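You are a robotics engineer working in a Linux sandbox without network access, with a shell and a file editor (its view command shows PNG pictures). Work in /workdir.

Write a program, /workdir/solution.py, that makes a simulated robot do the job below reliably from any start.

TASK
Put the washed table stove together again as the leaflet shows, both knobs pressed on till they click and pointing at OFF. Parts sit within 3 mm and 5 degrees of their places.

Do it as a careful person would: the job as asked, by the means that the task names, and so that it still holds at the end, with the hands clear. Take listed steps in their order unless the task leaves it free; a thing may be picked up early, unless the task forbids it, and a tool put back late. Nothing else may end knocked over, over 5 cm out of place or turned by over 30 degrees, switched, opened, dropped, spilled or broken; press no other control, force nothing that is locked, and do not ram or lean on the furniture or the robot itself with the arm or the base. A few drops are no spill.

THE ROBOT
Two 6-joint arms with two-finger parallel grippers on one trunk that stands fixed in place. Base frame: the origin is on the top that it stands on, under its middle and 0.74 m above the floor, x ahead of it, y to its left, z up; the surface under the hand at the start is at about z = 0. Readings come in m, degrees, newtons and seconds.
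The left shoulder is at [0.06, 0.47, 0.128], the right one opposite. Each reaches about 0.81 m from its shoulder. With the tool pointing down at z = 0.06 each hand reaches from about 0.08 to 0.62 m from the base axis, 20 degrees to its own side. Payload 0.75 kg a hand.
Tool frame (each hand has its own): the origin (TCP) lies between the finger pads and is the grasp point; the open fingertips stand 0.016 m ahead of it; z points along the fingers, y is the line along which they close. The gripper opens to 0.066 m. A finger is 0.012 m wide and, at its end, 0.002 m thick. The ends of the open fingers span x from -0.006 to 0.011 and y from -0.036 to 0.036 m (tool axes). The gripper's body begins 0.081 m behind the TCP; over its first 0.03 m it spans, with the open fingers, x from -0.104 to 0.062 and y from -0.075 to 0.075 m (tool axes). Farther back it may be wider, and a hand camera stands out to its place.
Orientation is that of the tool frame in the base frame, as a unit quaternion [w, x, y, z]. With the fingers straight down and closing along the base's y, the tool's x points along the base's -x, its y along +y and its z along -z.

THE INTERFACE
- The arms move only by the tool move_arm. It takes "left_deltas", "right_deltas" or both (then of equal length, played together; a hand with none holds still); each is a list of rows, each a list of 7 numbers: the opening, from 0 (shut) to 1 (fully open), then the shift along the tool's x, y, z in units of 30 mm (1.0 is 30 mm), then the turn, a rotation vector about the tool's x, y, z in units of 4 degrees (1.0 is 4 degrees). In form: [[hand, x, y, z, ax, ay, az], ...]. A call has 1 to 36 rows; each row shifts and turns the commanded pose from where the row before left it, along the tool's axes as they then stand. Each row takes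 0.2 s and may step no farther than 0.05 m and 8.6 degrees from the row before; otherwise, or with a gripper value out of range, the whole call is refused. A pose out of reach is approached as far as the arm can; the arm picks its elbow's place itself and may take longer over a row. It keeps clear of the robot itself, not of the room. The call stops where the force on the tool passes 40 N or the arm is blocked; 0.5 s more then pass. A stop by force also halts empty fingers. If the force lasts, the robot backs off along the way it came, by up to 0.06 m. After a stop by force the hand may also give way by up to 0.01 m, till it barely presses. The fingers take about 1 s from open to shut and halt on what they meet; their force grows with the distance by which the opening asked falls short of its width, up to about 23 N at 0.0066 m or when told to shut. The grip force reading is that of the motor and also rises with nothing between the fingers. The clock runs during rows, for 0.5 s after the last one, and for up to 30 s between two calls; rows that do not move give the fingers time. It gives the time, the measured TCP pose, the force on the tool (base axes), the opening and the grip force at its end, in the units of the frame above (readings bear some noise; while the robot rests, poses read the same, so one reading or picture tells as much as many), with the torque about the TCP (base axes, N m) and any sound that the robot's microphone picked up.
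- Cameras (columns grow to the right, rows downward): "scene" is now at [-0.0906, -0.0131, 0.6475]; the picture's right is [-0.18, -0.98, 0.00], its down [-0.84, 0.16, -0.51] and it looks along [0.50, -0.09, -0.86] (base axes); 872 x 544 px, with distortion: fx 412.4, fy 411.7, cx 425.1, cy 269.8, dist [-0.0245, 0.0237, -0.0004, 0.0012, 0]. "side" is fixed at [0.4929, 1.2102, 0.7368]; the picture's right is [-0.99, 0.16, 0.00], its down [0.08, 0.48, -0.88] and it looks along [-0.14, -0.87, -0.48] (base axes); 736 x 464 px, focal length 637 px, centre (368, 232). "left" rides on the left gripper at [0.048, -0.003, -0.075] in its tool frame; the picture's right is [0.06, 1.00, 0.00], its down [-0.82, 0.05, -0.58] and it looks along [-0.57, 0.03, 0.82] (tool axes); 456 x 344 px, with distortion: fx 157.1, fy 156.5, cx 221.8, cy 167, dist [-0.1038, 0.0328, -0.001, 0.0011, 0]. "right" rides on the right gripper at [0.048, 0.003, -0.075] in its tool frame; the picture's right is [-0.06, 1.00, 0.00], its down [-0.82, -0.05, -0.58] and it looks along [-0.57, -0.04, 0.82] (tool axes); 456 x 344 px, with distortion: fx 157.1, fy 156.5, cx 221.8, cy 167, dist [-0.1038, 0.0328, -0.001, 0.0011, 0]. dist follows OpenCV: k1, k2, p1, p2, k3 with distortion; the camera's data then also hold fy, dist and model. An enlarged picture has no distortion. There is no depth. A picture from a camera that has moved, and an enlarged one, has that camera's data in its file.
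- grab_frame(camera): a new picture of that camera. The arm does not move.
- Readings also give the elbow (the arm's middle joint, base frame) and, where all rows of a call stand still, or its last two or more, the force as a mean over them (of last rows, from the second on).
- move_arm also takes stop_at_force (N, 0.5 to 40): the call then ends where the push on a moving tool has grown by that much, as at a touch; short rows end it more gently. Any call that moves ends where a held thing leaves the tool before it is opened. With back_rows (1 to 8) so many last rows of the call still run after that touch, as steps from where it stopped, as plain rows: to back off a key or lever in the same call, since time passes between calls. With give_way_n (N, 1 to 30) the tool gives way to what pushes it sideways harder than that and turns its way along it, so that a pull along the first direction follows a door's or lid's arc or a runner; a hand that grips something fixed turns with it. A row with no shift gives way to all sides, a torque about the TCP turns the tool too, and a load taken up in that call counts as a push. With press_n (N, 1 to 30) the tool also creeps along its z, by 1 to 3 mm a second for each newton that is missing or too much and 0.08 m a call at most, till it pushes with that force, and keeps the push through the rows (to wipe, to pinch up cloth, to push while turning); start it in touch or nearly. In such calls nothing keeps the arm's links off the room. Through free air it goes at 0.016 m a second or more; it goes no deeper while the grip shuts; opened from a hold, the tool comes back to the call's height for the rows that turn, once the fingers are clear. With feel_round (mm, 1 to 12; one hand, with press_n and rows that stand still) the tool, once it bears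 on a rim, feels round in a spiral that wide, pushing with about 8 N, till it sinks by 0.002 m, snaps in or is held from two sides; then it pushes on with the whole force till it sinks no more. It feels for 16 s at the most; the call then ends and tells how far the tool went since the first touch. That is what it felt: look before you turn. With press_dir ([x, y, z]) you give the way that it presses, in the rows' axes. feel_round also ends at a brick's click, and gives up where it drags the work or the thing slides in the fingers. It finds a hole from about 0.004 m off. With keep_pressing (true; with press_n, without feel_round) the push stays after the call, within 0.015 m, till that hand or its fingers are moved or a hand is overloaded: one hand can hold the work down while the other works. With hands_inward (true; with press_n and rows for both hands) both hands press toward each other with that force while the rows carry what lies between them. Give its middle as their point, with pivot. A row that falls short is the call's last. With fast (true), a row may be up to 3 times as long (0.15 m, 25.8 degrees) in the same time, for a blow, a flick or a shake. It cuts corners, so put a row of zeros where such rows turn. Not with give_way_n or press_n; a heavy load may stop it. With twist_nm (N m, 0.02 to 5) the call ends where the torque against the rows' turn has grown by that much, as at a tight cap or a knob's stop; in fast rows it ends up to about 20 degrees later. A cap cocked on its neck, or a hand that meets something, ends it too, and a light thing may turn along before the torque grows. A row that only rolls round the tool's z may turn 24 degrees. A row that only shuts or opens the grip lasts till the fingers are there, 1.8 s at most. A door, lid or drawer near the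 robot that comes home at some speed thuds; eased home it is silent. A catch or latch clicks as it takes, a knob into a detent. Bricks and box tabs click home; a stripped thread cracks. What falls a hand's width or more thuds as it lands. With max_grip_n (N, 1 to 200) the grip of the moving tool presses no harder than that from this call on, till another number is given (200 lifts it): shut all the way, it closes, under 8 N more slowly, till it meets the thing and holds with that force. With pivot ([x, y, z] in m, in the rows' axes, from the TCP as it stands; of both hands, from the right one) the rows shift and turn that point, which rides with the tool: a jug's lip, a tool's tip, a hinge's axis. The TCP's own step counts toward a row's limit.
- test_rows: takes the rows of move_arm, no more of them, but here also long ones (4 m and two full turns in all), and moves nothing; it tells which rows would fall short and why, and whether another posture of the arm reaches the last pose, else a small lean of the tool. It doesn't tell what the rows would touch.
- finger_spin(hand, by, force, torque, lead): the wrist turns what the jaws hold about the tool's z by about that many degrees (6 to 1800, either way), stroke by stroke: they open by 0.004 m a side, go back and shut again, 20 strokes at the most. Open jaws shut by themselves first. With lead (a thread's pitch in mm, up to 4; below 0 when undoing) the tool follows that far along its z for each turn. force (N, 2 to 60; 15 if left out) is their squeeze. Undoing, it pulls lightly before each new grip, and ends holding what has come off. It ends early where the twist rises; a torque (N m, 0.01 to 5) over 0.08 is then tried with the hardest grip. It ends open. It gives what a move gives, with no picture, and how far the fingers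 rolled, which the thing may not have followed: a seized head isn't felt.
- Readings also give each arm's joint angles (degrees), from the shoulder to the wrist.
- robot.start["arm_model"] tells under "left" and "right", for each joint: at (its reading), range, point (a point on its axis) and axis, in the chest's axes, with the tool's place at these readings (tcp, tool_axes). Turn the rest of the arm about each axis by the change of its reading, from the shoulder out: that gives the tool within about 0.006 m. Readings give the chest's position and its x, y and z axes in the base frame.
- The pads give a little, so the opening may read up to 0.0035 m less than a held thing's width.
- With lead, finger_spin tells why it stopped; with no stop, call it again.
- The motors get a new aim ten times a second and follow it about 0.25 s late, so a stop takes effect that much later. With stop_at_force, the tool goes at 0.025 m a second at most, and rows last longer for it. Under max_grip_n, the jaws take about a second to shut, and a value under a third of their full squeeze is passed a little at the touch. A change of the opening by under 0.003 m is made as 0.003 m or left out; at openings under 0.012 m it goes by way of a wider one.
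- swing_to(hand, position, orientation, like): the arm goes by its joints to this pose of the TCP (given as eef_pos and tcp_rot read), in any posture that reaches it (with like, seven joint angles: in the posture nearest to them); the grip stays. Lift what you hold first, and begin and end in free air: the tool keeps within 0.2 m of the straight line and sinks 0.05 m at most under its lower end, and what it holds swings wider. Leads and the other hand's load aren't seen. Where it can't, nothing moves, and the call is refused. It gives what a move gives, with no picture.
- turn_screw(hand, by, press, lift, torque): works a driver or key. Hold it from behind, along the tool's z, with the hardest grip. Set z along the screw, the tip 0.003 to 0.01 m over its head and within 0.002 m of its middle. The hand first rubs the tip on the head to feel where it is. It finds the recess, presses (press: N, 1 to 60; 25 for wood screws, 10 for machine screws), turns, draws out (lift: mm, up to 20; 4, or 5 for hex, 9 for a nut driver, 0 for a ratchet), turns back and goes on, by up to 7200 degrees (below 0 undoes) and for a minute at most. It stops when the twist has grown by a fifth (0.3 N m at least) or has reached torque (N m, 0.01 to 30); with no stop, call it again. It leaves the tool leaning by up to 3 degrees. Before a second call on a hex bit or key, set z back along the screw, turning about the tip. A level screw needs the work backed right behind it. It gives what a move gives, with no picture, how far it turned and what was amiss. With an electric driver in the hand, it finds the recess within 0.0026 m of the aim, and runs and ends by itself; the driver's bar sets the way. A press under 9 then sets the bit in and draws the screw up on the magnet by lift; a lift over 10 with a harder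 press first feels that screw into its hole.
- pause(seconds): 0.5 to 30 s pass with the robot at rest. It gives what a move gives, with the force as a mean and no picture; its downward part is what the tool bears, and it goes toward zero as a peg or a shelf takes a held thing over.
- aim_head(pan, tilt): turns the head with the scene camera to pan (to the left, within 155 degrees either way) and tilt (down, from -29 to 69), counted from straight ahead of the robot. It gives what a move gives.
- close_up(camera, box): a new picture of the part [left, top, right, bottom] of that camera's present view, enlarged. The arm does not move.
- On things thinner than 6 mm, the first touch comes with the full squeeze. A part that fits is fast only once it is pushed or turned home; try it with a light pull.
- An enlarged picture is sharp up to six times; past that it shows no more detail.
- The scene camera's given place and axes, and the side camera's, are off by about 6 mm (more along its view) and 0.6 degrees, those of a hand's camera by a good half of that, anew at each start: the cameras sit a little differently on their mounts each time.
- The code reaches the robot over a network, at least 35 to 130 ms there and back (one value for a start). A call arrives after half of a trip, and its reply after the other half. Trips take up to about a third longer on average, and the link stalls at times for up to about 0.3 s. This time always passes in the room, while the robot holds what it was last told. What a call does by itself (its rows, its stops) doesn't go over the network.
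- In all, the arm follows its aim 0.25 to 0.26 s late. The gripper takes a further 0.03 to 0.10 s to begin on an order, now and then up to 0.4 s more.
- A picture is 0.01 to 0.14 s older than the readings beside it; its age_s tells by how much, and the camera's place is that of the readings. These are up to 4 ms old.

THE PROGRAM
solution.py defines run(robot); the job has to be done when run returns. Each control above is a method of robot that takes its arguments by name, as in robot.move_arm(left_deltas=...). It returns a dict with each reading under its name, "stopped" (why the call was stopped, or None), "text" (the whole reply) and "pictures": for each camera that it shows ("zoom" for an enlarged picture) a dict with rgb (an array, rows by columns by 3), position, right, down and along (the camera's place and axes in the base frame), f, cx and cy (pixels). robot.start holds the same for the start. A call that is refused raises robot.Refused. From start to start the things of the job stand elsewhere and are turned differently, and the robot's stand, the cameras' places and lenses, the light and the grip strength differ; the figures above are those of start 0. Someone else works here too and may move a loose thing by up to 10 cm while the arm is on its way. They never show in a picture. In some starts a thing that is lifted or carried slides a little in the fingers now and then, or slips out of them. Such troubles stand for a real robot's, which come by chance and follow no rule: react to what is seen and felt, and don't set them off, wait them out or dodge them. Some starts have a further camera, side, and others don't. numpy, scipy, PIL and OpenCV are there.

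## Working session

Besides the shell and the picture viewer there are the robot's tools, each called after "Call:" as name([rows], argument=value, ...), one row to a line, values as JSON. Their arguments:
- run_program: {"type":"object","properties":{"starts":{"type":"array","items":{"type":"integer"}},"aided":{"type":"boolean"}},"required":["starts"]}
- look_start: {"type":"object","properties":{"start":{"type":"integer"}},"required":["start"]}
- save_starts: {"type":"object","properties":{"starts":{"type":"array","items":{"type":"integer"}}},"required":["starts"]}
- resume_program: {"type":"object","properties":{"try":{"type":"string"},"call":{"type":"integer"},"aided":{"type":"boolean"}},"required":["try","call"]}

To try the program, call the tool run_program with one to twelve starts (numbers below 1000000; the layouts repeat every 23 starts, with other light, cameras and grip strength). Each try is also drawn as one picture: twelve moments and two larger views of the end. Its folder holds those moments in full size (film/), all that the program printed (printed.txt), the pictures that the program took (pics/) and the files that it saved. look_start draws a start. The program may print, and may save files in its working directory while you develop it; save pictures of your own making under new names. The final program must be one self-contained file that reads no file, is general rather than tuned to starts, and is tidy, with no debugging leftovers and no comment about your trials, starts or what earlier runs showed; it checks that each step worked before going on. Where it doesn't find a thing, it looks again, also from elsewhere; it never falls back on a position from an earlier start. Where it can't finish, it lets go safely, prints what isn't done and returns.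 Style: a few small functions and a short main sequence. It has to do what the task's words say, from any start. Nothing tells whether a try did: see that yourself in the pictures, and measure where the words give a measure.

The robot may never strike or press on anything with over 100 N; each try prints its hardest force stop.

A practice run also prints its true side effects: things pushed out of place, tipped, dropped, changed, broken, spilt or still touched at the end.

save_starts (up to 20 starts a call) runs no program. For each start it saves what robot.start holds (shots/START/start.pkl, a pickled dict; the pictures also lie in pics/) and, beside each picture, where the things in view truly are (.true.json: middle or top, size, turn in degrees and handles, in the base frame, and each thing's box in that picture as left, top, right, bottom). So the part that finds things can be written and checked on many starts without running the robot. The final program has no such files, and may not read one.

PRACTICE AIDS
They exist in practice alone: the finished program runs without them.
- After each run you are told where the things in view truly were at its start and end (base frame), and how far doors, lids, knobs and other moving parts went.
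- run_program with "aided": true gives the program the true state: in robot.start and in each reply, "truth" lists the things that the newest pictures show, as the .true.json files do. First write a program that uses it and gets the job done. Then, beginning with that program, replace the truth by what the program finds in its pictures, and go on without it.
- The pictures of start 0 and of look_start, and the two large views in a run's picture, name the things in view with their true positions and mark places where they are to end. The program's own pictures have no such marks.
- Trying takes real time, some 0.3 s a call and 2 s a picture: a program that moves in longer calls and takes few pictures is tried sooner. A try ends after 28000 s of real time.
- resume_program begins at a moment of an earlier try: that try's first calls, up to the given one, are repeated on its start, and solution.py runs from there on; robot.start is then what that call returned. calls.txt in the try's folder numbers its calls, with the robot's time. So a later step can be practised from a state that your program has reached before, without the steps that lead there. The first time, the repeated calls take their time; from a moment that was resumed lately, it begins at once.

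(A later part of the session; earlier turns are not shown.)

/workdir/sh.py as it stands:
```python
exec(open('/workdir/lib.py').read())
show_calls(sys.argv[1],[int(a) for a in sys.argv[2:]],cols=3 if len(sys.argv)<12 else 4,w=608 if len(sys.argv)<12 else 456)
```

```bash
cd /workdir && grep -v '^$' runs/015_start30/printed.txt | tail -22 | cut -c1-200; echo; grep -v '^$' runs/015_start29/printed.txt | awk '/^\[50[79]\]/{f=1} f' | head -90 | cut -c1-200
```

```text
[344]   fit pan stand 0.65 239 [ 1.6 -0.3  1.8 -1.0  5.1 -0.2] at [ 338    3   73] err [ 4.7  0.3  2.1] tilt 5.3/0 yaw -0.2
[346]     move 2 [ 0.8 -0.1 -0.5] F [ 11.8 -17.9  -1.4] w 6.5
[347]     move 2 [ 0.5 -0.4  0.4] F [ 11.6 -17.7  -0.1] w 6.5
[348]     move 2 [ 0.9 -0.7  3.1] F [ 11.5 -17.4   0.2] w 6.5
[349]     move 1 [ 0.6 -0.2  0.8] F [-9.5 15.0 -5.8] w 6.5
[352]   fit pan stand 0.74 371 [ 0.3 -0.5 -0.0 -0.1  0.1 -0.1] at [ 338    3   60] err [ 0.6  0.4 -0.5] tilt 0.1/0 yaw -0.0
[352]   fit pan stand 0.74 371 [ 0.3 -0.5 -0.0 -0.1  0.1 -0.1] at [ 338    3   60] err [ 0.6  0.4 -0.5] tilt 0.1/0 yaw -0.1
[352] rest [ 0.3 -0.5 -0.0 -0.1  0.1 -0.1]
[354] ==== knob bezel right cost 1.2 grasp 0 seat 1 from [ 533.0 -504.0    0.0] cpu 1.9
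[357]   fit knob bezel 0.84 99 [-0.8 -1.4 -0.7 -0.2  0.3  0.0] at [ 532 -506   -1] err [-1.7 -0.6 -0.1] tilt 0.4/0
[357]   fit knob bezel 0.84 99 [-0.8 -1.4 -0.6 -0.4  0.5 -0.0] at [ 532 -506    0] err [-1.8 -0.6  0.0] tilt 0.7/0
[359]   fit knob bezel 0.03 3 [ 1.6  1.3  0.5  0.0 -0.0 -0.0] at [ 534 -504    0] err [-51.1 -13.3   0.5] tilt 0.4/0
[359]   fit knob bezel 0.09 10 [ 6.0  6.6  1.3  1.2 -0.0 -0.0] at [ 538 -499    1] err [-46.7  -8.0   1.2] tilt 1.0/0
Looking again: the knob bezel is not where it was.
[370]   fit stove 0.21 176 [-3.5 -2.7 10.6 -0.3 -0.4 -0.9] at [325 -93  11] 
[370]   fit stove 0.19 157 [ 9.6  5.0  6.3 -0.1 -0.1 -1.1] at [327 -99   6] 
[372]   fit stove 0.23 194 [-11.2  -9.3   4.4   0.0  -0.5  -0.4] at [ 332 -100    4] 
[372]   fit stove 0.18 148 [ 7.7  4.3  8.1 -0.3 -0.0 -0.7] at [327 -97   8] 
[374]   fit stove 0.23 197 [-6.1  5.3 13.9 -0.3 -0.2 -3.7] at [318 -95  14] 
[374]   fit stove 0.20 171 [ 7.4 -2.2 12.3  0.3 -0.1 -1.0] at [321 -97  12] 
Stopped: the stove is not to be seen. Not put on: knob bezel, stove knob
[382] END real 687 cpu 69

[507]   fit stove knob 0.64 96 [ 0.4 -1.1 -0.5  1.0  0.2 -0.1] at [ 307 -105   69] err [-1.5  1.0 -0.5] tilt 1.0/0 yaw 0.1
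[507]   fit stove knob 0.54 80 [-0.4  1.1 -0.5 -1.0 -0.1  0.1] at [ 307 -105   68] err [-1.5  1.0 -0.5] tilt 1.0/0 yaw -179.6
[507]   fit stove knob 0.64 97 [ 0.4 -1.2 -0.9  1.1  0.1 -0.1] at [ 307 -105   68] err [-1.5  1.2 -0.9] tilt 1.1/0 yaw 0.2
[507]   fit stove knob 0.33 44 [-1.1 -0.3 -5.0  6.0  1.6  0.4] at [ 306 -107   64] err [-1.6 -2.1 -5.0] tilt 6.2/0 yaw -179.2
[507] rest [ 0.4 -1.1 -0.5  1.0  0.2 -0.1]
[509] ==== stove knob left cost 1.6 grasp 1 seat 1 from [ 289.0  209.0    0.0] cpu 0.1
[512]   fit stove knob 0.12 19 [ 4.9 -4.6  0.1 -0.0  0.1 11.7] at [ 295  205    0] err [ 4.7 -4.7  0.2] tilt 0.1/0 yaw 114.6
[512]   fit stove knob 0.46 72 [ 0.6  1.0  0.8 -0.0 -0.1  6.2] at [ 289  208    1] err [-1.1 -1.6  1.0] tilt 0.1/0 yaw -70.8
[512]   fit stove knob 0.17 26 [ 2.3 -3.1  1.5 -0.1  0.5 30.5] at [ 292  207    2] err [ 2.0 -3.3  1.6] tilt 0.5/0 yaw 133.4
[512]   fit stove knob 0.47 72 [ 0.7  1.1  1.0  0.0 -0.4 13.9] at [ 289  208    1] err [-1.1 -1.6  1.2] tilt 0.4/0 yaw -63.2
[514] ==== stove knob left cost 0.8 grasp 1 seat 1 from [ 289.0  208.0    1.0] cpu 0.1
[517]   fit stove knob 0.16 25 [-2.7 -3.8 -0.0 -0.1 -0.2  7.8] at [ 291  213    1] err [ 0.8  2.6  1.0] tilt 0.3/0 yaw -63.1
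[517]   fit stove knob 0.21 32 [ 3.3  6.7 -1.3  0.2  0.3 -7.5] at [ 291  216    0] err [ 0.9  5.6 -0.3] tilt 0.5/0 yaw 101.7
[517]   fit stove knob 0.22 34 [-3.4 -6.1 -0.6 -0.0 -0.6 -7.3] at [ 291  215    0] err [ 1.2  5.1  0.4] tilt 0.7/0 yaw -78.2
[517]   fit stove knob 0.21 31 [  3.8   6.6  -0.4  -0.5  -0.9 -23.0] at [ 291  216    1] err [ 1.1  5.7  0.6] tilt 0.9/0 yaw 86.1
Looking again: the stove knob is not where it was.
[528]   fit stove 0.19 166 [ 2.1  0.6  5.8 -0.1  0.1  0.5] at [ 219 -203    6] 
[528]   fit stove 0.31 264 [ 6.9 -9.9  1.5 -0.2  0.5  0.4] at [ 209 -193    1] 
[560]   fit stove knob 0.54 83 [-5.2 -3.0 -0.1 -0.1 -0.0 -0.6] at [ 290  210    0] err [-0.4 -0.3 -0.1] tilt 0.1/0 yaw -87.7
[560]   fit stove knob 0.55 83 [ 5.2  2.9  0.1  0.0 -0.0  9.5] at [ 289  210    0] err [-0.5 -0.4  0.1] tilt 0.0/0 yaw 102.4
[562]   fit stove knob 0.33 21 [-0.7 -2.4  0.1 -0.0  0.0  1.9] at [ 349 -226   60] err [  41.4 -120.2   -8.9] tilt 0.0/0 yaw -163.4
[562]   fit stove knob 0.33 15 [ 0.5  4.9  0.2 -0.0 -0.1 -7.8] at [ 350 -229   60] err [  42.2 -122.6   -8.8] tilt 0.1/0 yaw 6.9
[564]   fit stove knob 0.22 30 [ 1.1  0.4  0.2  0.0  0.0 -4.3] at [ 296  370    0] err [   6.0  160.2    0.2] tilt 0.1/0 yaw 132.3
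[564]   fit stove knob 0.17 24 [-4.5  1.5  0.3 -0.0  0.0 -8.5] at [ 300  371    0] err [   9.9  160.8    0.3] tilt 0.0/0 yaw -51.9
[566] SURVEY missing ['stove knob'] corner [ 775.0 -785.0] cpu 8
[569]   fit stove knob 0.15 18 [-3.9 -2.2  0.3 -0.0 -0.0  2.7] at [ 212  304    0] err [-77.7  93.9   0.3] tilt 0.0/0 yaw -133.4
[569]   fit stove knob 0.12 15 [ 4.9  2.2  0.3  0.0  0.0  4.6] at [ 213  303    0] err [-77.2  93.1   0.3] tilt 0.0/0 yaw 48.5
[570]   fit stove knob 0.14 18 [10.2 -1.3 -1.2 -0.0  0.0 -0.0] at [ 4 82 -1] err [-285.8 -127.9   -1.2] tilt 0.0/0 yaw -170.4
[570]   fit stove knob 0.07 10 [-6.0 -0.1 -0.7  0.0 -0.0  2.5] at [ 3 78 -1] err [-287.0 -132.0   -0.7] tilt 0.0/0 yaw 12.1
[571]   fit stove knob 0.06 9 [ 2.0  6.3 -0.6  0.0 -0.0 11.9] at [32 74 -1] err [-258.5 -136.5   -0.6] tilt 0.0/0 yaw 91.9
[571]   fit stove knob 0.04 6 [-3.4  2.3  0.7  0.0  0.0 22.4] at [ 30  65   1] err [-259.9 -145.1    0.7] tilt 0.1/0 yaw -77.5
[574]   fit stove knob 0.60 89 [-5.2 -3.5  0.1 -0.0 -0.0  2.5] at [ 290  209    0] err [-0.1 -1.4  0.1] tilt 0.1/0 yaw -157.9
[574]   fit stove knob 0.83 127 [  5.2   3.6   0.1  -0.1   0.1 -20.0] at [ 290  209    0] err [-0.0 -1.4  0.1] tilt 0.1/0 yaw -0.4
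[575]   fit stove knob 0.20 28 [ 1.3 -2.8  0.7  0.0 -0.0 -1.4] at [ 235   95    1] err [ -55.2 -115.1    0.7] tilt 0.0/0 yaw 99.0
[575]   fit stove knob 0.18 26 [-1.2  0.9 -0.0  0.0 -0.1 21.6] at [ 235   97    0] err [ -55.3 -113.3   -0.0] tilt 0.1/0 yaw -57.9
[576]   fit stove knob 0.15 20 [ 2.6  0.8  0.1  0.0  0.0  0.8] at [ 438  343    0] err [ 147.7  132.6    0.1] tilt 0.0/0 yaw 79.9
[576]   fit stove knob 0.13 17 [-3.5 -1.0  0.3 -0.0  0.0  2.8] at [ 439  342    0] err [ 148.7  132.4    0.3] tilt 0.0/0 yaw -98.1
[578] ==== stove knob left cost 2.6 grasp 1 seat 1 from [ 290.0  209.0    0.0] cpu 0.1
[581]   fit stove knob 0.95 159 [-1.1 -1.1  0.9 -0.2  0.1  0.8] at [ 289  210    1] err [-0.9 -0.2  0.9] tilt 0.3/0 yaw 0.4
[581]   fit stove knob 0.73 113 [ 1.1  1.0  0.8  0.1 -0.2  0.8] at [ 289  210    1] err [-0.8 -0.2  0.8] tilt 0.3/0 yaw -179.6
[581]   fit stove knob 0.94 158 [-1.1 -1.2  0.9 -0.3  0.1  0.8] at [ 289  210    1] err [-0.9 -0.2  1.0] tilt 0.5/0 yaw 0.4
[581]   fit stove knob 0.60 92 [ 1.0  0.9  0.5  1.5  1.9 -2.8] at [ 289  210    1] err [-0.3  0.0  0.5] tilt 2.3/0 yaw 176.8
[583]   fit stove knob 0.87 139 [ 0.0  0.5  0.8 -0.1 -0.1 -0.0] at [ 290  210    2] err [-0.4 -0.3  1.7] tilt 0.4/0 yaw 0.4
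[583]   fit stove knob 0.74 117 [-0.0 -0.5  0.8  0.0  0.1  0.1] at [ 290  210    2] err [-0.4 -0.3  1.7] tilt 0.3/0 yaw -179.5
[583]   fit stove knob 0.88 127 [ 0.1  0.4  0.8 -0.2 -0.2 -0.2] at [ 289  210    2] err [-0.4 -0.3  1.7] tilt 0.4/0 yaw 0.2
[583]   fit stove knob 0.50 72 [-0.1 -0.4  0.8  1.7  2.2 -3.7] at [ 289  210    2] err [ 0.0  0.0  1.7] tilt 2.8/0 yaw 176.7
[586]     move 1 [-0.3  0.5 -1.2] F [-0.9  0.9  2.4] w 30.8
[589]   fit stove knob 0.81 103 [-0.2  0.3  0.0 -0.0  0.0  0.1] at [ 290  211   34] err [-1.2 -0.1  1.3] tilt 0.6/0 yaw 0.5
[589]   fit stove knob 0.64 83 [ 0.3 -0.3  0.2 -0.2 -0.0  0.2] at [ 290  211   34] err [-1.3 -0.1  1.4] tilt 0.4/0 yaw -179.4
[589]   fit stove knob 0.63 81 [-0.2 -0.3  0.1 -3.7 -0.0  0.2] at [ 289  211   34] err [-0.9 -0.1  1.3] tilt 4.2/0 yaw 0.6
[589]   fit stove knob 0.39 42 [-0.2 -1.3  0.4 -8.3  3.1 -4.7] at [ 291  210   35] err [-2.1  0.4  1.5] tilt 8.3/0 yaw 175.5
[592]   fit stove knob 0.78 99 [-0.0 -0.1  0.1  0.0  0.0 -0.0] at [112 -96 121] err [-1.3  0.4  0.1] tilt 0.3/0 yaw 0.5
[592]   fit stove knob 0.62 81 [ 0.0  0.0 -0.0 -0.1 -0.1 -0.0] at [112 -96 121] err [-1.2  0.3  0.0] tilt 0.2/0 yaw -179.5
[592]   fit stove knob 0.42 47 [ 0.2  1.0 -0.0  7.4 -1.2 -2.7] at [112 -97 121] err [-1.1  1.1 -0.1] tilt 7.3/0 yaw -2.3
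[592]   fit stove knob 0.44 48 [ 1.0  1.0  2.9 -2.6 -3.5  5.7] at [113 -95 124] err [-1.2  1.9  3.0] tilt 4.1/0 yaw -173.8
[594]   fit stove 0.60 78 [-6.4 -0.7  0.4  0.1  0.2 -0.3] at [ 216 -193    0] 
[596]   fit stove knob 0.83 105 [-0.0 -0.0  0.1  0.0  0.0  0.1] at [ 122 -111   92] err [-0.1 -0.6  1.5] tilt 0.3/1 yaw 0.6
[596]   fit stove knob 0.46 59 [-0.0 -0.6  0.5  0.1  0.0  0.0] at [ 122 -111   93] err [-0.1 -1.2  1.9] tilt 0.2/1 yaw -179.5
[596]   fit stove knob 0.85 98 [-0.0  0.0  0.1  0.1  0.0  0.1] at [ 122 -111   92] err [-0.1 -0.6  1.5] tilt 0.4/1 yaw 0.6
[596]   fit stove knob 0.35 37 [ 0.1 -0.4  8.9  7.9 -1.4  0.3] at [ 122 -111  101] err [-0.3 -2.9 10.2] tilt 8.0/1 yaw -179.3
[598]     move 3 [ 0.7  0.0 -0.3] F [  4.2 -21.6   0.9] w 10.9
[599]     move 2 [ 0.5  0.3 -1.1] F [ 0.1 -2.6  3.5] w 10.9
[600]     move 2 [ 0.7 -0.3 -2.5] F [-1.0  2.4  4.2] w 10.9
[601]     move 1 [ 0.7 -0.4  1.3] F [  3.0 -21.0   2.2] w 10.9
[602]     move 1 [ 0.8 -0.9  4.2] F [ 0.6 -6.5 14.3] w 10.9
[603]     move 1 [ 0.9 -1.0  7.2] F [ 1.0 -3.9 16.4] w 10.9
[604]     move 1 [ 0.8 -1.1 10.0] F [ 1.9 -0.9 18.0] w 10.9
[605]     move 1 [ 0.9 -1.2 12.9] F [  0.0   2.8  19.2] w 10.9
[606]     move 1 [ 0.9 -1.2 16.0] F [  1.2   2.0  20.3] w 10.9
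[607] !! ['heard: snap'] None
[607]     move 1 [ 1.1 -0.8 18.0] F [  0.2   5.3  22.4] w 10.9
[608]     move 1 [ 0.9 -1.1  0.1] F [-2.2 14.0 -3.2] w 10.9
[611]   fit stove knob 0.15 23 [ 1.0 -0.2  0.1 -0.1  0.2  4.3] at [ 113 -111   69] err [-9.0 -1.1  0.1] tilt 0.2/0 yaw 4.9
[611]   fit stove knob 0.15 22 [-1.1  0.8  0.0 -0.1 -0.4  4.9] at [ 113 -110   69] err [-9.1 -0.4  0.0] tilt 0.5/0 yaw -174.5
[611]   fit stove knob 0.72 108 [-7.1  0.7 -1.6 -0.4 -0.4 -0.9] at [ 121 -112   67] err [-0.7 -1.8 -1.6] tilt 0.6/0 yaw -0.3
[611]   fit stove knob 0.38 57 [ 7.4 -0.6 -1.6  3.3 -3.1  5.9] at [ 121 -112   67] err [-1.2 -2.4 -1.6] tilt 4.5/0 yaw -173.6
[611] rest [-7.1  0.7 -1.6 -0.4 -0.4 -0.9]
[613] ==== stove knob right cost 0.5 grasp 6 seat 1 from [ 121.0 -112.0   67.0] cpu 0.1
[616]   fit stove knob 0.79 118 [ 0.7 -1.7  1.5  0.1  0.3  0.6] at [ 120 -110   69] err [-1.5 -0.1 -0.1] tilt 0.4/0 yaw 0.3
[616]   fit stove knob 0.58 85 [-0.7  2.0  0.9 -0.3 -0.4  0.7] at [ 121 -110   68] err [-1.5  0.3 -0.7] tilt 0.1/0 yaw -179.6
[616]   fit stove knob 0.79 119 [ 0.7 -1.7  1.6  0.1  0.3  0.6] at [ 120 -110   69] err [-1.5 -0.1 -0.0] tilt 0.3/0 yaw 0.3
[616]   fit stove knob 0.60 88 [-0.6  1.9  1.0 -0.5 -0.5  0.7] at [ 121 -110   68] err [-1.5  0.3 -0.6] tilt 0.2/0 yaw -179.6
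[618]   fit stove knob 0.65 93 [-0.0 -0.7 -0.9  0.1  0.1  0.3] at [ 120 -109   68] err [-1.6  0.6 -1.0] tilt 0.3/0 yaw 0.6
[618]   fit stove knob 0.55 78 [ 0.0  0.7 -0.8 -0.1  0.1  0.8] at [ 120 -109   68] err [-1.5  0.7 -1.0] tilt 0.3/0 yaw -178.9
[618]   fit stove knob 0.68 97 [-0.1 -1.0 -1.4 -0.7  0.3  0.7] at [ 121 -109   67] err [-1.5  0.8 -1.6] tilt 1.1/0 yaw 1.0
[618]   fit stove knob 0.58 83 [ 0.0  0.1 -0.2 -1.7 -0.2  0.7] at [ 120 -110   69] err [-1.6  0.5 -0.3] tilt 1.4/0 yaw -179.1
[621]     move 1 [-0.0  0.3  0.6] F [-0.1  2.1  4.7] w 30.8
[623] !! ['heard: pop'] None
[624]   fit stove knob 0.60 66 [-0.2 -0.1  0.3 -1.2  0.6 -0.2] at [ 120 -110  101] err [-1.9  0.7 -0.5] tilt 1.5/0 yaw 0.7
[624]   fit stove knob 0.16 17 [ 0.0  0.7  1.5 -0.1 -0.1 -0.9] at [ 120 -109  102] err [-2.0  1.6  0.8] tilt 0.1/0 yaw 180.0
```

```bash
cd /workdir && grep -v '^$' runs/015_start31/printed.txt | awk '/^\[584\]/{f=1} f' | grep -v "yaw -\?1[67][0-9]" | head -150 | cut -c1-170
```

```text
[584] ==== stove knob right cost 2.4 grasp 22 seat 0 from [ 432.0 -552.0   -0.0] cpu 0.1
[587]   fit stove knob 0.87 117 [-1.0 -0.8 -0.4 -0.0 -0.3  0.7] at [ 431 -552   -1] err [-0.1  0.3 -0.7] tilt 0.3/0 yaw 0.3
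[587]   fit stove knob 0.87 117 [-1.0 -0.8 -0.5  0.0 -0.3  0.6] at [ 431 -552   -1] err [-0.1  0.3 -0.8] tilt 0.3/0 yaw 0.3
[589]   fit stove knob 0.89 110 [-0.8 -0.1  1.0 -0.1  0.1 -0.0] at [ 430 -551    0] err [-0.5  1.0  0.2] tilt 0.2/0 yaw 0.3
[589]   fit stove knob 0.89 109 [-0.8 -0.2  1.0 -0.1  0.2  0.0] at [ 430 -551    0] err [-0.5  1.0  0.3] tilt 0.1/0 yaw 0.3
[592]     move 1 [-0.4  0.1 -0.5] F [ 2.5 -0.2  3.4] w 54.7
[595]   fit stove knob 0.93 113 [-0.2 -0.5 -0.6 -0.0  0.1  0.5] at [ 430 -553   32] err [ 0.2  0.4  0.2] tilt 0.3/0 yaw -0.0
[595]   fit stove knob 0.92 112 [-0.2 -0.5 -0.6 -0.0  0.1  0.5] at [ 430 -553   32] err [ 0.2  0.4  0.2] tilt 0.3/0 yaw 0.0
[598]   fit stove knob 0.82 99 [-0.1 -0.0  0.0 -0.0 -0.0 -0.2] at [ 419 -131  122] err [ 0.7 -0.2 -0.5] tilt 0.3/0 yaw -0.1
[598]   fit stove knob 0.83 100 [-0.0 -0.0  0.1 -0.1 -0.1 -0.4] at [ 419 -131  122] err [ 0.7 -0.2 -0.5] tilt 0.3/0 yaw -0.4
[600]   fit stove 0.37 14 [-1.7 -2.1 -0.3  0.1 -0.1  0.0] at [331 -31   0] 
[602]   fit stove knob 0.84 102 [ 0.0  0.0  0.0  0.0 -0.0  0.0] at [ 421 -119   86] err [ 0.1 -0.1 -0.6] tilt 0.4/0 yaw -0.2
[602]   fit stove knob 0.83 101 [ 0.0  0.0  0.0  0.0 -0.0  0.0] at [ 421 -119   86] err [ 0.1 -0.1 -0.6] tilt 0.4/0 yaw -0.2
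[604]     move 2 [-0.2  1.1  0.2] F [-0.1  1.8  4.5] w 34.0
[605]     move 3 [ 0.2  1.5  3.6] F [ 2.6  1.7  9.0] w 34.0
[606]     move 4 [ 0.9  2.3  7.1] F [  3.2   1.3  14.4] w 34.0
[608]   fit stove knob 0.81 98 [-0.0 -0.0  0.0  0.0  0.0 -0.1] at [ 421 -117   99] err [ 0.4 -0.5 -0.8] tilt 0.5/1 yaw -0.3
[608]   fit stove knob 0.79 95 [-0.0  0.0  0.0  0.0  0.0 -0.2] at [ 421 -117   99] err [ 0.4 -0.5 -0.8] tilt 0.5/1 yaw -0.3
[610]   fit stove 0.45 17 [-2.0 -2.3 -0.3  0.1 -0.1  0.0] at [331 -32   0] 
[612]   fit stove knob 0.83 100 [-0.0  0.0 -0.0  0.0  0.0 -0.0] at [ 422 -119   89] err [ 0.0 -0.1  0.0] tilt 0.1/0 yaw -0.2
[612]   fit stove knob 0.83 100 [-0.0  0.0 -0.0  0.0  0.0 -0.0] at [ 422 -119   89] err [ 0.0 -0.1  0.0] tilt 0.1/0 yaw -0.2
[614]     move 3 [ 0.1 -0.1 -0.0] F [-3.9 -2.6  1.5] w 34.0
[615]     move 2 [ 0.3  0.0  3.6] F [-3.2 -2.4  8.8] w 34.0
[616]     move 4 [ 0.8  0.6  7.0] F [  3.4   2.0  15.2] w 34.0
[618]   fit stove knob 0.81 97 [-0.0 -0.0 -0.0 -0.0  0.0 -0.1] at [ 423 -121   98] err [ 0.4 -0.8  0.2] tilt 0.3/0 yaw 0.4
[618]   fit stove knob 0.81 97 [-0.0 -0.0 -0.0  0.0  0.1 -0.1] at [ 423 -121   98] err [ 0.4 -0.8  0.2] tilt 0.3/0 yaw 0.4
[620]   fit stove 0.44 17 [-0.6 -2.6 -0.4  0.1 -0.1  0.0] at [331 -30   0] 
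[622]   fit stove knob 0.83 100 [-0.0  0.0  0.0  0.0  0.0  0.0] at [ 423 -116   90] err [-0.2 -0.3  0.1] tilt 0.1/0 yaw -0.3
[622]   fit stove knob 0.83 101 [-0.0  0.0 -0.0  0.0  0.0  0.0] at [ 423 -116   90] err [-0.2 -0.3  0.1] tilt 0.1/0 yaw -0.3
[624]     move 2 [-0.1  0.5  0.3] F [ 0.5  0.9  4.5] w 34.0
[625]     move 3 [ 0.6  0.5  3.6] F [  3.0   1.9  10.6] w 34.0
[626]     move 4 [ 1.0  1.0  7.1] F [-8.2 -6.9  7.6] w 34.0
Looking again: the stove knob does not go onto its seat.
[637]     move 2 [ 1.5 -0.0 -0.5] F [ 0.9 -1.5  3.4] w 34.0
[638]     move 2 [ 1.0  0.7  0.6] F [ 0.1  1.8  4.8] w 34.0
[639]     move 3 [ 0.6  0.2  0.3] F [ 0.3  0.9  4.9] w 34.0
[640]     move 2 [ 0.8  1.2  1.9] F [-2.0  1.2 11.2] w 34.0
[647]   fit stove 0.26 221 [ 9.9 -3.7 -6.9  0.0  0.5  1.7] at [332 -20  -7] 
[647]   fit stove 0.23 197 [-1.4 -8.2 -8.7 -0.3 -0.3  0.3] at [321 -29  -9] 
[649]   fit stove 0.34 285 [-3.0 -9.7 -4.0 -0.3  0.6 -0.5] at [339 -32  -4] 
[649]   fit stove 0.20 174 [  7.7 -10.0  -1.0   0.2  -0.1  -1.0] at [320 -38  -1] 
[681]   fit stove knob 0.87 135 [-0.3 -0.2 -0.7  0.1 -0.2  0.3] at [ 122 -118   -1] err [ 1.5 -0.5 -0.7] tilt 0.2/0 yaw -0.3
[683]   fit stove knob 0.17 28 [  5.7  -4.7   0.0   0.0  -0.0 -11.1] at [  0 -38   0] err [-121.2   80.4    0.0] tilt 0.0/0 yaw -133.3
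[683]   fit stove knob 0.13 21 [  2.2  -2.0   0.1  -0.1   0.0 -17.3] at [  7 -30   0] err [-114.2   88.1    0.1] tilt 0.1/0 yaw 40.5
[685]   fit stove knob 0.10 14 [-0.2  2.3  0.0 -0.0  0.0 -0.6] at [ 193  516    0] err [-214.4  446.9  -69.0] tilt 0.0/0 yaw 152.5
[685]   fit stove knob 0.12 16 [ 2.4 -4.0  0.3  0.0  0.0  4.1] at [ 195  517    0] err [-211.9  448.2  -68.7] tilt 0.0/0 yaw -22.8
[687] SURVEY missing [] corner [ 725.0 -640.0] cpu 10
[687] ==== stove knob right cost 1.2 grasp 0 seat 0 from [ 122.0 -118.0   -1.0] cpu 0.2
[690]   fit stove knob 0.93 140 [-0.4  0.6  0.8  0.0  0.2  0.3] at [ 122 -118    0] err [ 0.8 -0.1  0.1] tilt 0.1/0 yaw -0.0
[690]   fit stove knob 0.93 140 [-0.4  0.6  0.9  0.0  0.2  0.3] at [ 122 -118    0] err [ 0.8 -0.1  0.2] tilt 0.1/0 yaw -0.0
[692]   fit stove knob 0.90 130 [-0.6 -0.0  0.7  0.0  0.1  0.2] at [ 121 -118    1] err [ 0.3 -0.5  0.8] tilt 0.1/0 yaw 0.2
[692]   fit stove knob 0.90 130 [-0.6 -0.1  0.8 -0.0  0.1  0.2] at [ 121 -118    1] err [ 0.3 -0.5  0.9] tilt 0.1/0 yaw 0.2
[695]     move 1 [ 0.5 -0.3  0.5] F [ 0.5  2.2  4.3] w 30.9
[698]   fit stove knob 0.86 94 [ 0.3  0.0  0.1  0.1 -0.1  0.1] at [ 121 -119   33] err [-0.1 -0.5  1.1] tilt 0.0/0 yaw 0.5
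[698]   fit stove knob 0.85 94 [ 0.3  0.0  0.1  0.1 -0.1  0.1] at [ 121 -119   33] err [-0.1 -0.5  1.1] tilt 0.1/0 yaw 0.5
[701]   fit stove knob 0.79 87 [-0.0  0.2 -0.1 -0.0  0.1 -0.1] at [ 431 -122  122] err [ 0.9 -0.2 -0.4] tilt 0.3/0 yaw -0.1
[701]   fit stove knob 0.65 68 [ 0.1  1.6  1.0  4.2 -0.4  0.2] at [ 429 -122  123] err [ 0.4 -0.1  0.6] tilt 4.4/0 yaw 0.1
[705]   fit stove knob 0.76 84 [-0.0 -0.0 -0.0  0.0  0.0  0.0] at [ 428 -119   90] err [ 0.1  0.3 -0.1] tilt 0.4/0 yaw 0.3
[705]   fit stove knob 0.42 50 [ 1.2  2.9 -2.2  3.5 -2.2  0.5] at [ 425 -118   88] err [-2.0  0.9 -2.4] tilt 4.0/0 yaw 0.8
[707]     move 2 [-0.2  0.0 -0.5] F [ 2.9  3.3  7.4] w 10.9
[708]     move 2 [-0.3  0.0  3.1] F [  1.5   1.6  10.4] w 10.9
[709]     move 4 [-0.1  0.1  6.6] F [  3.4   3.9  16.1] w 10.9
[711]   fit stove knob 0.76 84 [ 0.0  0.1  0.0  0.1  0.0  0.1] at [ 429 -121   98] err [ 0.8 -0.2 -0.3] tilt 0.4/1 yaw 0.2
[711]   fit stove knob 0.44 52 [ 1.4  3.1 -1.8  4.7 -2.5  0.3] at [ 426 -120   96] err [-1.1  0.4 -2.2] tilt 5.4/1 yaw 0.4
[715]   fit stove knob 0.82 90 [-0.0  0.0 -0.0  0.1  0.0 -0.0] at [ 429 -120   93] err [ 0.2  0.5 -0.3] tilt 0.1/0 yaw 0.2
[715]   fit stove knob 0.51 59 [ 1.4  3.7 -0.8  8.9 -3.0 -0.4] at [ 426 -119   92] err [-1.3  1.1 -1.2] tilt 9.2/0 yaw -0.4
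[717]     move 2 [ 0.4  0.7  0.1] F [ 1.4  1.4  4.4] w 10.9
[718]     move 2 [ 0.5  0.6  2.9] F [  5.7   5.7  14.2] w 10.9
[719]     move 4 [ 0.7  0.6  6.3] F [  3.8   4.4  15.6] w 10.9
[721]   fit stove knob 0.78 86 [-0.0  0.1  0.0  0.1  0.1  0.0] at [ 430 -121  100] err [ 0.1  0.1 -0.4] tilt 0.0/1 yaw 0.3
[721]   fit stove knob 0.44 51 [ 1.2  3.3 -0.3  8.5 -2.6 -0.3] at [ 427 -120   99] err [-1.1  0.6 -1.0] tilt 8.8/1 yaw -0.2
[725]   fit stove knob 0.76 84 [ 0.0  0.0  0.0  0.1 -0.0 -0.1] at [ 429 -119   91] err [ 0.1 -0.4  0.3] tilt 0.2/1 yaw 0.2
[725]   fit stove knob 0.52 54 [ 1.0  2.4 -1.6  3.2 -1.7  0.4] at [ 427 -119   90] err [-1.5  0.0 -1.4] tilt 3.4/1 yaw 0.5
[727]     move 2 [ 0.5 -0.1 -0.7] F [ 13.5  13.3   0.4] w 10.9
[728]     move 2 [ 0.3 -0.3  2.9] F [ 12.5  12.0   3.6] w 10.9
[729]     move 4 [ 0.4 -0.3  6.5] F [-1.6 -1.3 12.5] w 10.9
Looking again: the stove knob does not go onto its seat.
[739]     move 2 [ 0.5 -0.3  0.1] F [ 0.9  0.5  4.2] w 10.9
[740]     move 2 [ 0.4 -0.5 -0.5] F [-1.2  0.3  4.5] w 10.9
[741]     move 2 [ 0.8  0.2  1.4] F [ 0.4  0.9  7.4] w 10.9
[742]     move 3 [ 0.9  0.7  4.6] F [  0.6   4.7  14.9] w 10.9
[748]   fit stove 0.41 352 [ 0.4  0.3  0.4 -0.2  0.0  0.1] at [329 -30   0] 
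[748]   fit stove 0.24 203 [ 5.4 -9.3 -4.3  0.1  0.4 -1.1] at [320 -36  -4] 
[780]   fit stove knob 0.86 138 [-0.3 -0.2 -0.5  0.1 -0.2 -1.2] at [ 122    0    0] err [ 0.8 -0.5 -0.5] tilt 0.2/0 yaw -0.3
[780]   fit stove knob 0.72 113 [ 0.4  0.2 -0.4 -0.0  0.2 -0.9] at [ 122    0    0] err [ 0.7 -0.5 -0.4] tilt 0.2/0 yaw 180.0
[782]   fit stove knob 0.12 21 [  5.6  -3.7  -0.1   0.0  -0.0 -11.2] at [  0 -38   0] err [-121.5  -38.5   -0.1] tilt 0.0/0 yaw -103.4
[782]   fit stove knob 0.15 23 [  3.1  -3.0   0.3  -0.0   0.1 -12.7] at [  7 -29   0] err [-114.4  -30.0    0.3] tilt 0.1/0 yaw 75.1
[784]   fit stove knob 0.13 20 [-2.9 10.5 -0.1 -0.1 -0.0 -2.8] at [  7  27   0] err [-114.4   26.3   -0.1] tilt 0.1/0 yaw 101.9
[784]   fit stove knob 0.06 10 [-2.3  4.1  0.1 -0.0 -0.0 -9.7] at [ 19  36   0] err [-101.6   35.1    0.1] tilt 0.0/0 yaw -85.1
[786] SURVEY missing [] corner [ 725.0 -640.0] cpu 9
[786] ==== stove knob right cost 1.3 grasp 0 seat 0 from [122.0   0.0  -0.0] cpu 0.2
[789]   fit stove knob 0.88 134 [-1.0  0.4  1.0  0.1  0.2  0.0] at [ 121    1    1] err [-0.1 -0.1  0.5] tilt 0.1/0 yaw -0.2
[789]   fit stove knob 0.88 133 [-1.0  0.4  1.1  0.1  0.2  0.1] at [ 121    1    1] err [-0.1 -0.2  0.6] tilt 0.2/0 yaw -0.2
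[789]   fit stove knob 0.57 85 [  0.9  -0.3   1.1   0.0   0.2 -28.7] at [ 121    1    1] err [-0.1 -0.2  0.6] tilt 0.3/0 yaw 151.0
[791]   fit stove knob 0.90 131 [-0.2 -0.1  0.5  0.0  0.0  0.3] at [ 121    1    1] err [-0.2 -0.3  1.0] tilt 0.2/0 yaw 0.1
[791]   fit stove knob 0.90 130 [-0.2 -0.1  0.5  0.1  0.1  0.3] at [ 121    1    1] err [-0.2 -0.3  1.0] tilt 0.2/0 yaw 0.1
[794]     move 1 [ 0.2  0.0  0.1] F [-0.6  0.2  3.7] w 30.9
[797]   fit stove knob 0.87 95 [ 1.2 -0.1  0.2  0.1 -0.1 -0.0] at [ 123    0   34] err [ 0.0 -0.2  0.6] tilt 0.1/0 yaw 0.1
[797]   fit stove knob 0.67 73 [ 1.3 -0.3 -0.5 -3.6 -0.2 -0.2] at [ 123    0   33] err [ 0.1  0.5 -0.2] tilt 3.6/0 yaw -0.0
[800]   fit stove knob 0.85 92 [-0.0  0.1 -0.1  0.0  0.0 -0.0] at [ 420 -118  123] err [ 0.1 -0.3  0.3] tilt 0.2/0 yaw 0.5
[800]   fit stove knob 0.42 49 [ 1.1  3.1 -1.4  6.0 -2.1  0.1] at [ 417 -117  122] err [-1.5  0.1 -1.1] tilt 6.3/0 yaw 0.5
[804]   fit stove knob 0.74 80 [ 0.0 -0.0  0.0 -0.0  0.0  0.1] at [ 420 -117   88] err [-0.0 -0.4  0.3] tilt 0.1/0 yaw -0.2
[804]   fit stove knob 0.47 54 [ 1.4  3.6 -0.8  8.8 -2.9 -0.5] at [ 416 -116   88] err [-1.5  0.2 -0.7] tilt 9.3/0 yaw -1.0
[806]     move 3 [ 0.6 -0.3 -0.5] F [-0.3  0.6  3.4] w 10.9
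[807]     move 2 [ 0.8 -0.0  2.9] F [  3.5   3.3  12.0] w 10.9
[808]     move 4 [ 0.5  0.1  6.3] F [  1.3   2.2  16.0] w 10.9
[810]   fit stove knob 0.75 81 [-0.0  0.0  0.0 -0.0  0.1  0.0] at [ 420 -117  100] err [ 0.2 -0.4 -0.3] tilt 0.2/0 yaw -0.3
[810]   fit stove knob 0.44 51 [ 1.5  3.4 -1.7  6.2 -2.9  0.2] at [ 417 -116   98] err [-1.8  0.3 -2.1] tilt 6.8/0 yaw -0.2
[814]   fit stove knob 0.72 78 [ 0.0  0.0 -0.0  0.0  0.0  0.0] at [ 421 -116   90] err [-0.5 -0.2 -0.0] tilt 0.2/0 yaw -0.2
[814]   fit stove knob 0.43 50 [ 1.3  3.4 -1.2  7.4 -2.6 -0.2] at [ 417 -115   89] err [-2.0  0.4 -1.3] tilt 7.8/0 yaw -0.5
[816]     move 2 [ 0.1 -0.3 -1.2] F [ 0.8  0.6  5.5] w 10.9
[817]     move 2 [-0.1 -0.3  2.3] F [  4.9   6.2  12.7] w 10.9
[818]     move 3 [-0.3 -0.2  5.8] F [  3.4   4.0  14.7] w 10.9
[820]   fit stove knob 0.74 80 [-0.0 -0.0  0.0 -0.0  0.0  0.0] at [ 420 -118  100] err [ 0.6  0.2 -0.6] tilt 0.2/0 yaw 0.0
[820]   fit stove knob 0.54 58 [ 0.0 -0.0 -0.1 -0.0 -0.1  0.1] at [ 420 -118  100] err [ 0.5  0.2 -0.7] tilt 0.2/0 yaw -180.0
[820]   fit stove knob 0.40 48 [ 2.4  4.4 -3.4  4.7 -4.4  0.2] at [ 415 -116   97] err [-2.8  1.3 -4.1] tilt 6.3/0 yaw 0.0
[824]   fit stove knob 0.73 79 [ 0.0  0.0  0.0  0.0 -0.0 -0.0] at [ 420 -117   90] err [-0.0 -0.1 -0.1] tilt 0.2/0 yaw -0.1
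[824]   fit stove knob 0.44 51 [ 1.3  3.5 -1.8  6.4 -2.4  0.3] at [ 416 -116   88] err [-2.0  0.5 -2.0] tilt 6.9/0 yaw 0.1
[826]     move 2 [-0.6 -0.4 -0.1] F [ 1.6  2.0  4.9] w 10.9
[827]     move 2 [-0.3  0.4 -0.0] F [ 0.7  0.3  4.1] w 10.9
[828]     move 2 [-0.4  0.1 -0.1] F [ 1.2  0.8  3.7] w 10.9
[829]     move 2 [-0.6  0.4  0.3] F [ 4.0  3.0  9.3] w 10.9
[830]     move 1 [-0.5  0.5  3.7] F [  2.8   3.6  14.2] w 10.9
[831]     move 1 [-0.6  0.4  6.6] F [  2.4   1.9  16.4] w 10.9
[832]     move 1 [-0.7  0.3  9.5] F [  1.5   1.2  18.6] w 10.9
[833]     move 1 [-0.7  0.4 12.4] F [-1.4 -2.1 20.8] w 10.9
[834] !! ['heard: snap'] None
[834]     move 1 [-1.0 -0.1 14.8] F [-3.3 -2.5 23.7] w 10.9
[835]     move 1 [-0.9 -0.1 -0.1] F [-11.8 -10.7  -3.7] w 10.9
[838]   fit stove knob 0.79 116 [-0.1  0.8  0.2 -0.1  0.2  0.0] at [ 419 -117   69] err [ 0.3  0.3  0.2] tilt 0.2/0 yaw -0.1
[838]   fit stove knob 0.79 116 [-0.1  0.8  0.3 -0.1  0.2  0.1] at [ 419 -117   69] err [ 0.3  0.3  0.2] tilt 0.3/0 yaw -0.1
[838] rest [-0.1  0.8  0.2 -0.1  0.2  0.0]
The stove is put together.
[840] END real 1677 cpu 136
```

```bash
cd /workdir && python3 sh.py runs/015_start31 600 602 703 705 802 838
```

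```text
(no output)
```

View /workdir/v/a.png

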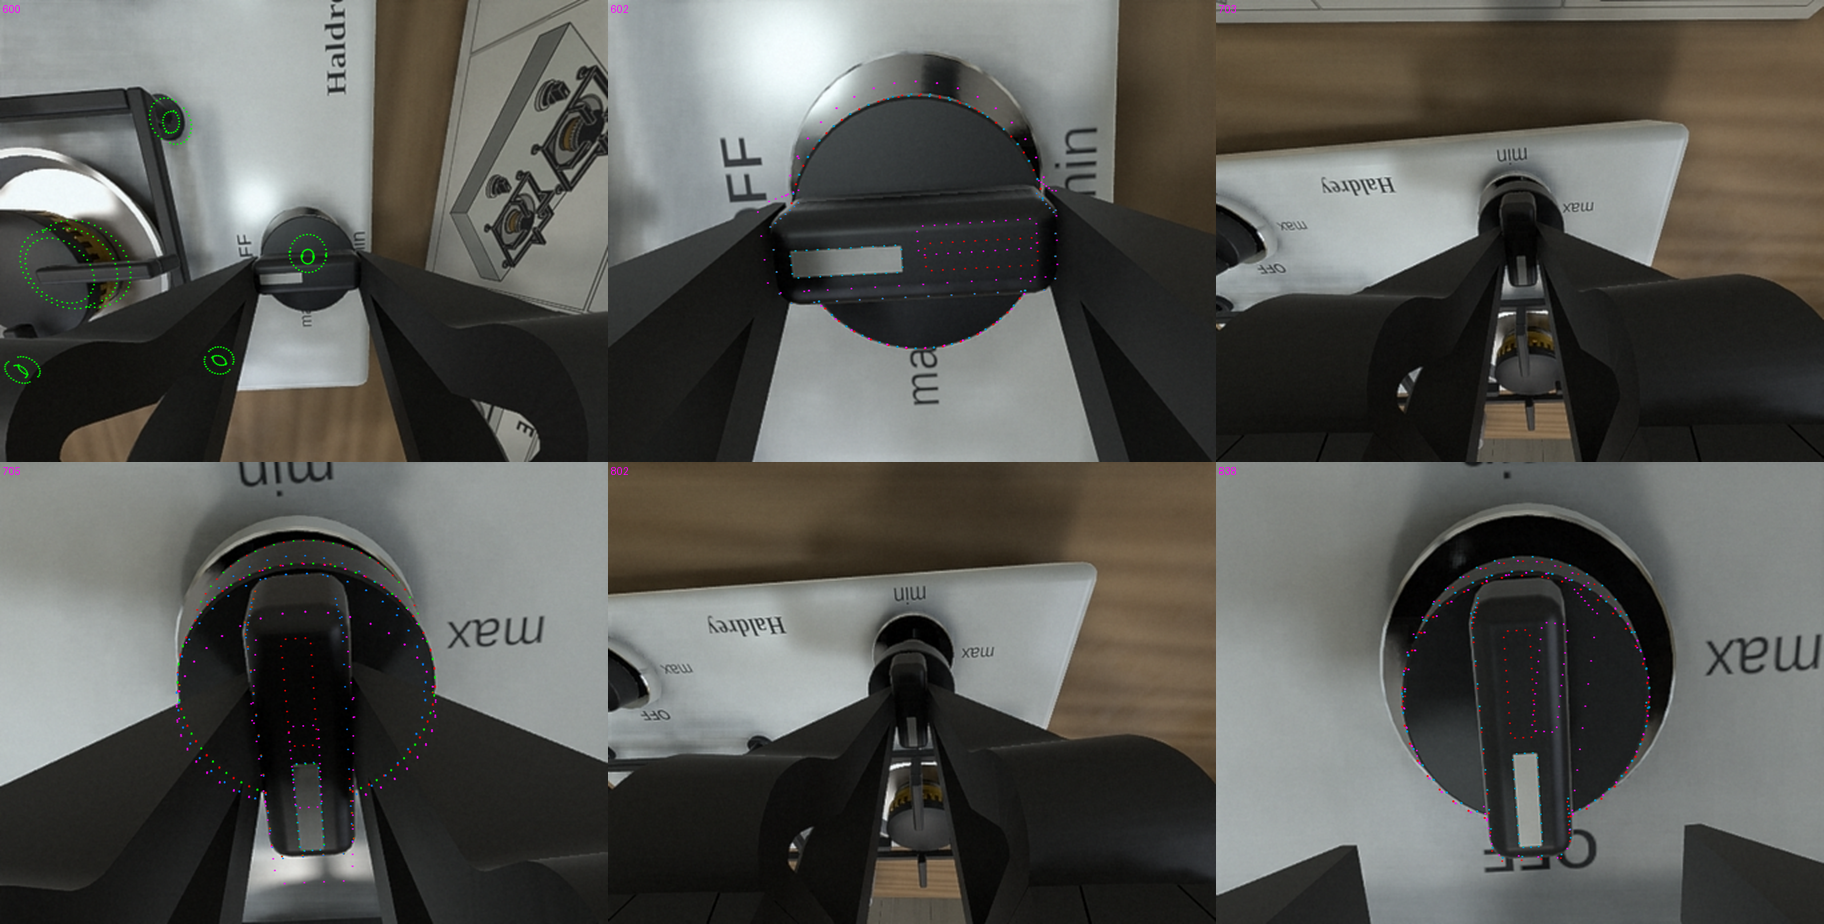

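```bash
cd /workdir && grep -v '^$' runs/015_start32/printed.txt | awk '/^\[450\]/{f=1} /^\[483\]/{f=0} f' | cut -c1-170; python3 sh.py runs/015_start32 453 455 461 464 468 481
```

```text
[450] ==== stove knob left cost 2.9 grasp 14 seat 0 from [610.0 254.0  -0.0] cpu 0.1
[453]   fit stove knob 0.89 116 [ 0.6  1.2  1.4 -0.1  0.1  0.5] at [ 612  254    1] err [ 0.8  0.8  1.1] tilt 0.1/0 yaw 0.3
[453]   fit stove knob 0.29 38 [ 2.4 -1.0 -1.4 -0.0  0.1 -0.5] at [610 256  -2] err [-1.4  3.0 -1.7] tilt 0.2/0 yaw 179.3
[453]   fit stove knob 0.89 116 [ 0.5  1.2  1.4 -0.1  0.2  0.6] at [ 612  254    1] err [ 0.7  0.9  1.1] tilt 0.2/0 yaw 0.4
[453]   fit stove knob 0.33 42 [ 1.5 -1.2 -2.2 -0.5  0.4  0.0] at [610 256  -3] err [-0.8  2.5 -2.5] tilt 0.7/0 yaw 179.9
[455]   fit stove knob 0.85 104 [-0.2  0.4  0.0  0.0  0.0  0.1] at [ 612  254    1] err [ 0.9  1.3  1.1] tilt 0.1/0 yaw 0.3
[455]   fit stove knob 0.71 84 [ 0.3 -0.4  0.1 -0.0 -0.0  0.4] at [ 612  254    1] err [ 0.9  1.4  1.1] tilt 0.1/0 yaw -179.3
[455]   fit stove knob 0.85 104 [-0.2  0.4  0.0  0.1  0.0  0.1] at [ 612  254    1] err [ 0.9  1.3  1.1] tilt 0.2/0 yaw 0.4
[455]   fit stove knob 0.34 41 [-3.1 -0.1 -5.1  2.9  3.4  1.5] at [614 252  -4] err [ 2.8 -0.3 -4.1] tilt 4.4/0 yaw -178.1
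[458]     move 1 [-0.7  0.6 -0.0] F [ 2.5 -0.7  5.0] w 54.7
[461]   fit stove knob 0.78 86 [-0.1 -1.2 -0.1 -0.1 -0.0 -0.1] at [ 610  253   34] err [ 0.9  2.1  1.3] tilt 0.5/0 yaw -0.7
[461]   fit stove knob 0.66 73 [ 0.1  1.2 -0.1 -0.0  0.1  0.6] at [ 610  253   34] err [ 0.9  2.1  1.3] tilt 0.4/0 yaw 180.0
[461]   fit stove knob 0.78 86 [-0.1 -1.2 -0.1 -0.2  0.0 -0.1] at [ 610  253   34] err [ 0.9  2.1  1.3] tilt 0.5/0 yaw -0.7
[461]   fit stove knob 0.40 44 [-0.8  0.9  0.1 -1.0  5.3 -1.1] at [ 611  252   34] err [ 0.7  2.3  1.3] tilt 5.1/0 yaw 178.3
[464]   fit stove knob 0.73 80 [-0.0 -0.0  0.1 -0.0 -0.1 -0.0] at [ 208   80  120] err [ 1.1  1.2  1.3] tilt 0.2/0 yaw -0.2
[464]   fit stove knob 0.64 71 [ 0.3  0.0  0.4  0.0  0.1  0.1] at [ 208   80  121] err [ 1.1  1.4  1.6] tilt 0.2/0 yaw 179.9
[464]   fit stove knob 0.76 84 [-0.1  0.0  0.3  0.1 -0.4  0.9] at [ 208   80  120] err [ 1.1  1.3  1.4] tilt 0.4/0 yaw 0.7
[464]   fit stove knob 0.42 47 [-0.1  0.3  2.6 -0.9 10.1  0.7] at [ 208   80  123] err [ 0.6  3.5  3.5] tilt 10.2/0 yaw -179.5
[466]   fit stove 0.78 60 [-0.5  0.4  0.4  0.1  0.0 -0.2] at [295 -38   0] 
[468]   fit stove knob 0.77 85 [-0.1 -0.0  0.1 -0.0 -0.1 -0.0] at [ 211   54   91] err [ 1.5  0.9  0.6] tilt 0.1/0 yaw -0.1
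[468]   fit stove knob 0.62 70 [ 0.2  0.0  0.3  0.1  0.1  0.1] at [ 211   54   91] err [ 1.5  1.1  0.8] tilt 0.1/0 yaw -179.9
[468]   fit stove knob 0.35 39 [ 0.2 -0.1  1.4 -0.2 -7.3  2.8] at [ 211   54   92] err [ 1.5  2.5  1.8] tilt 7.3/0 yaw 2.7
[468]   fit stove knob 0.42 48 [ 0.3  0.1  3.0  0.3 11.0 -0.3] at [ 210   54   94] err [ 1.5  3.8  3.3] tilt 11.0/0 yaw 179.7
[470]     move 2 [-0.2 -0.1  0.5] F [ 0.8 -1.2  5.4] w 33.8
[471]     move 3 [-0.5 -0.3  0.6] F [ 1.0 -2.3  4.7] w 33.8
[472]     move 3 [-0.3 -0.3 -0.2] F [ 1.5 -1.5  5.4] w 33.8
[473]     move 2 [ 0.2 -0.9  0.9] F [ 2.5 -2.5  8.2] w 33.8
[474]     move 1 [ 0.4 -1.0  4.3] F [  1.3   1.1  14.2] w 33.8
[475]     move 1 [ 0.4 -1.2  7.2] F [-1.2  7.0 19.8] w 33.8
[476]     move 1 [ 0.5 -1.3 10.0] F [-1.0  9.4 21.8] w 33.8
[477] !! ['heard: snap'] None
[477]     move 1 [ 0.3 -0.3 12.0] F [-2.5 11.2 24.8] w 33.8
[478]     move 1 [ 0.1 -0.4  0.2] F [-4.3  9.2 -0.1] w 33.8
[481]   fit stove knob 0.45 58 [ 0.7  0.7  0.2 -0.3  0.2  2.9] at [ 210   53   69] err [ 0.9  0.2  0.2] tilt 0.4/0 yaw 1.9
[481]   fit stove knob 0.59 75 [ 0.4 -0.8  0.7  0.0  0.1  0.7] at [ 210   54   70] err [ 0.9  1.4  0.7] tilt 0.1/0 yaw 179.7
[481]   fit stove knob 0.55 70 [ 1.8  0.4 -1.6 -1.2  1.2 -0.4] at [ 210   52   67] err [ 0.8 -1.1 -1.6] tilt 1.7/0 yaw -1.4
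[481]   fit stove knob 0.39 42 [ 0.7 -1.0 -5.4 -1.0  4.8 -3.9] at [ 210   55   64] err [ 0.9  2.9 -5.5] tilt 4.9/0 yaw 175.1
[481] rest [  -0.4    0.8    0.7    0.1   -0.1 -179.3]
```

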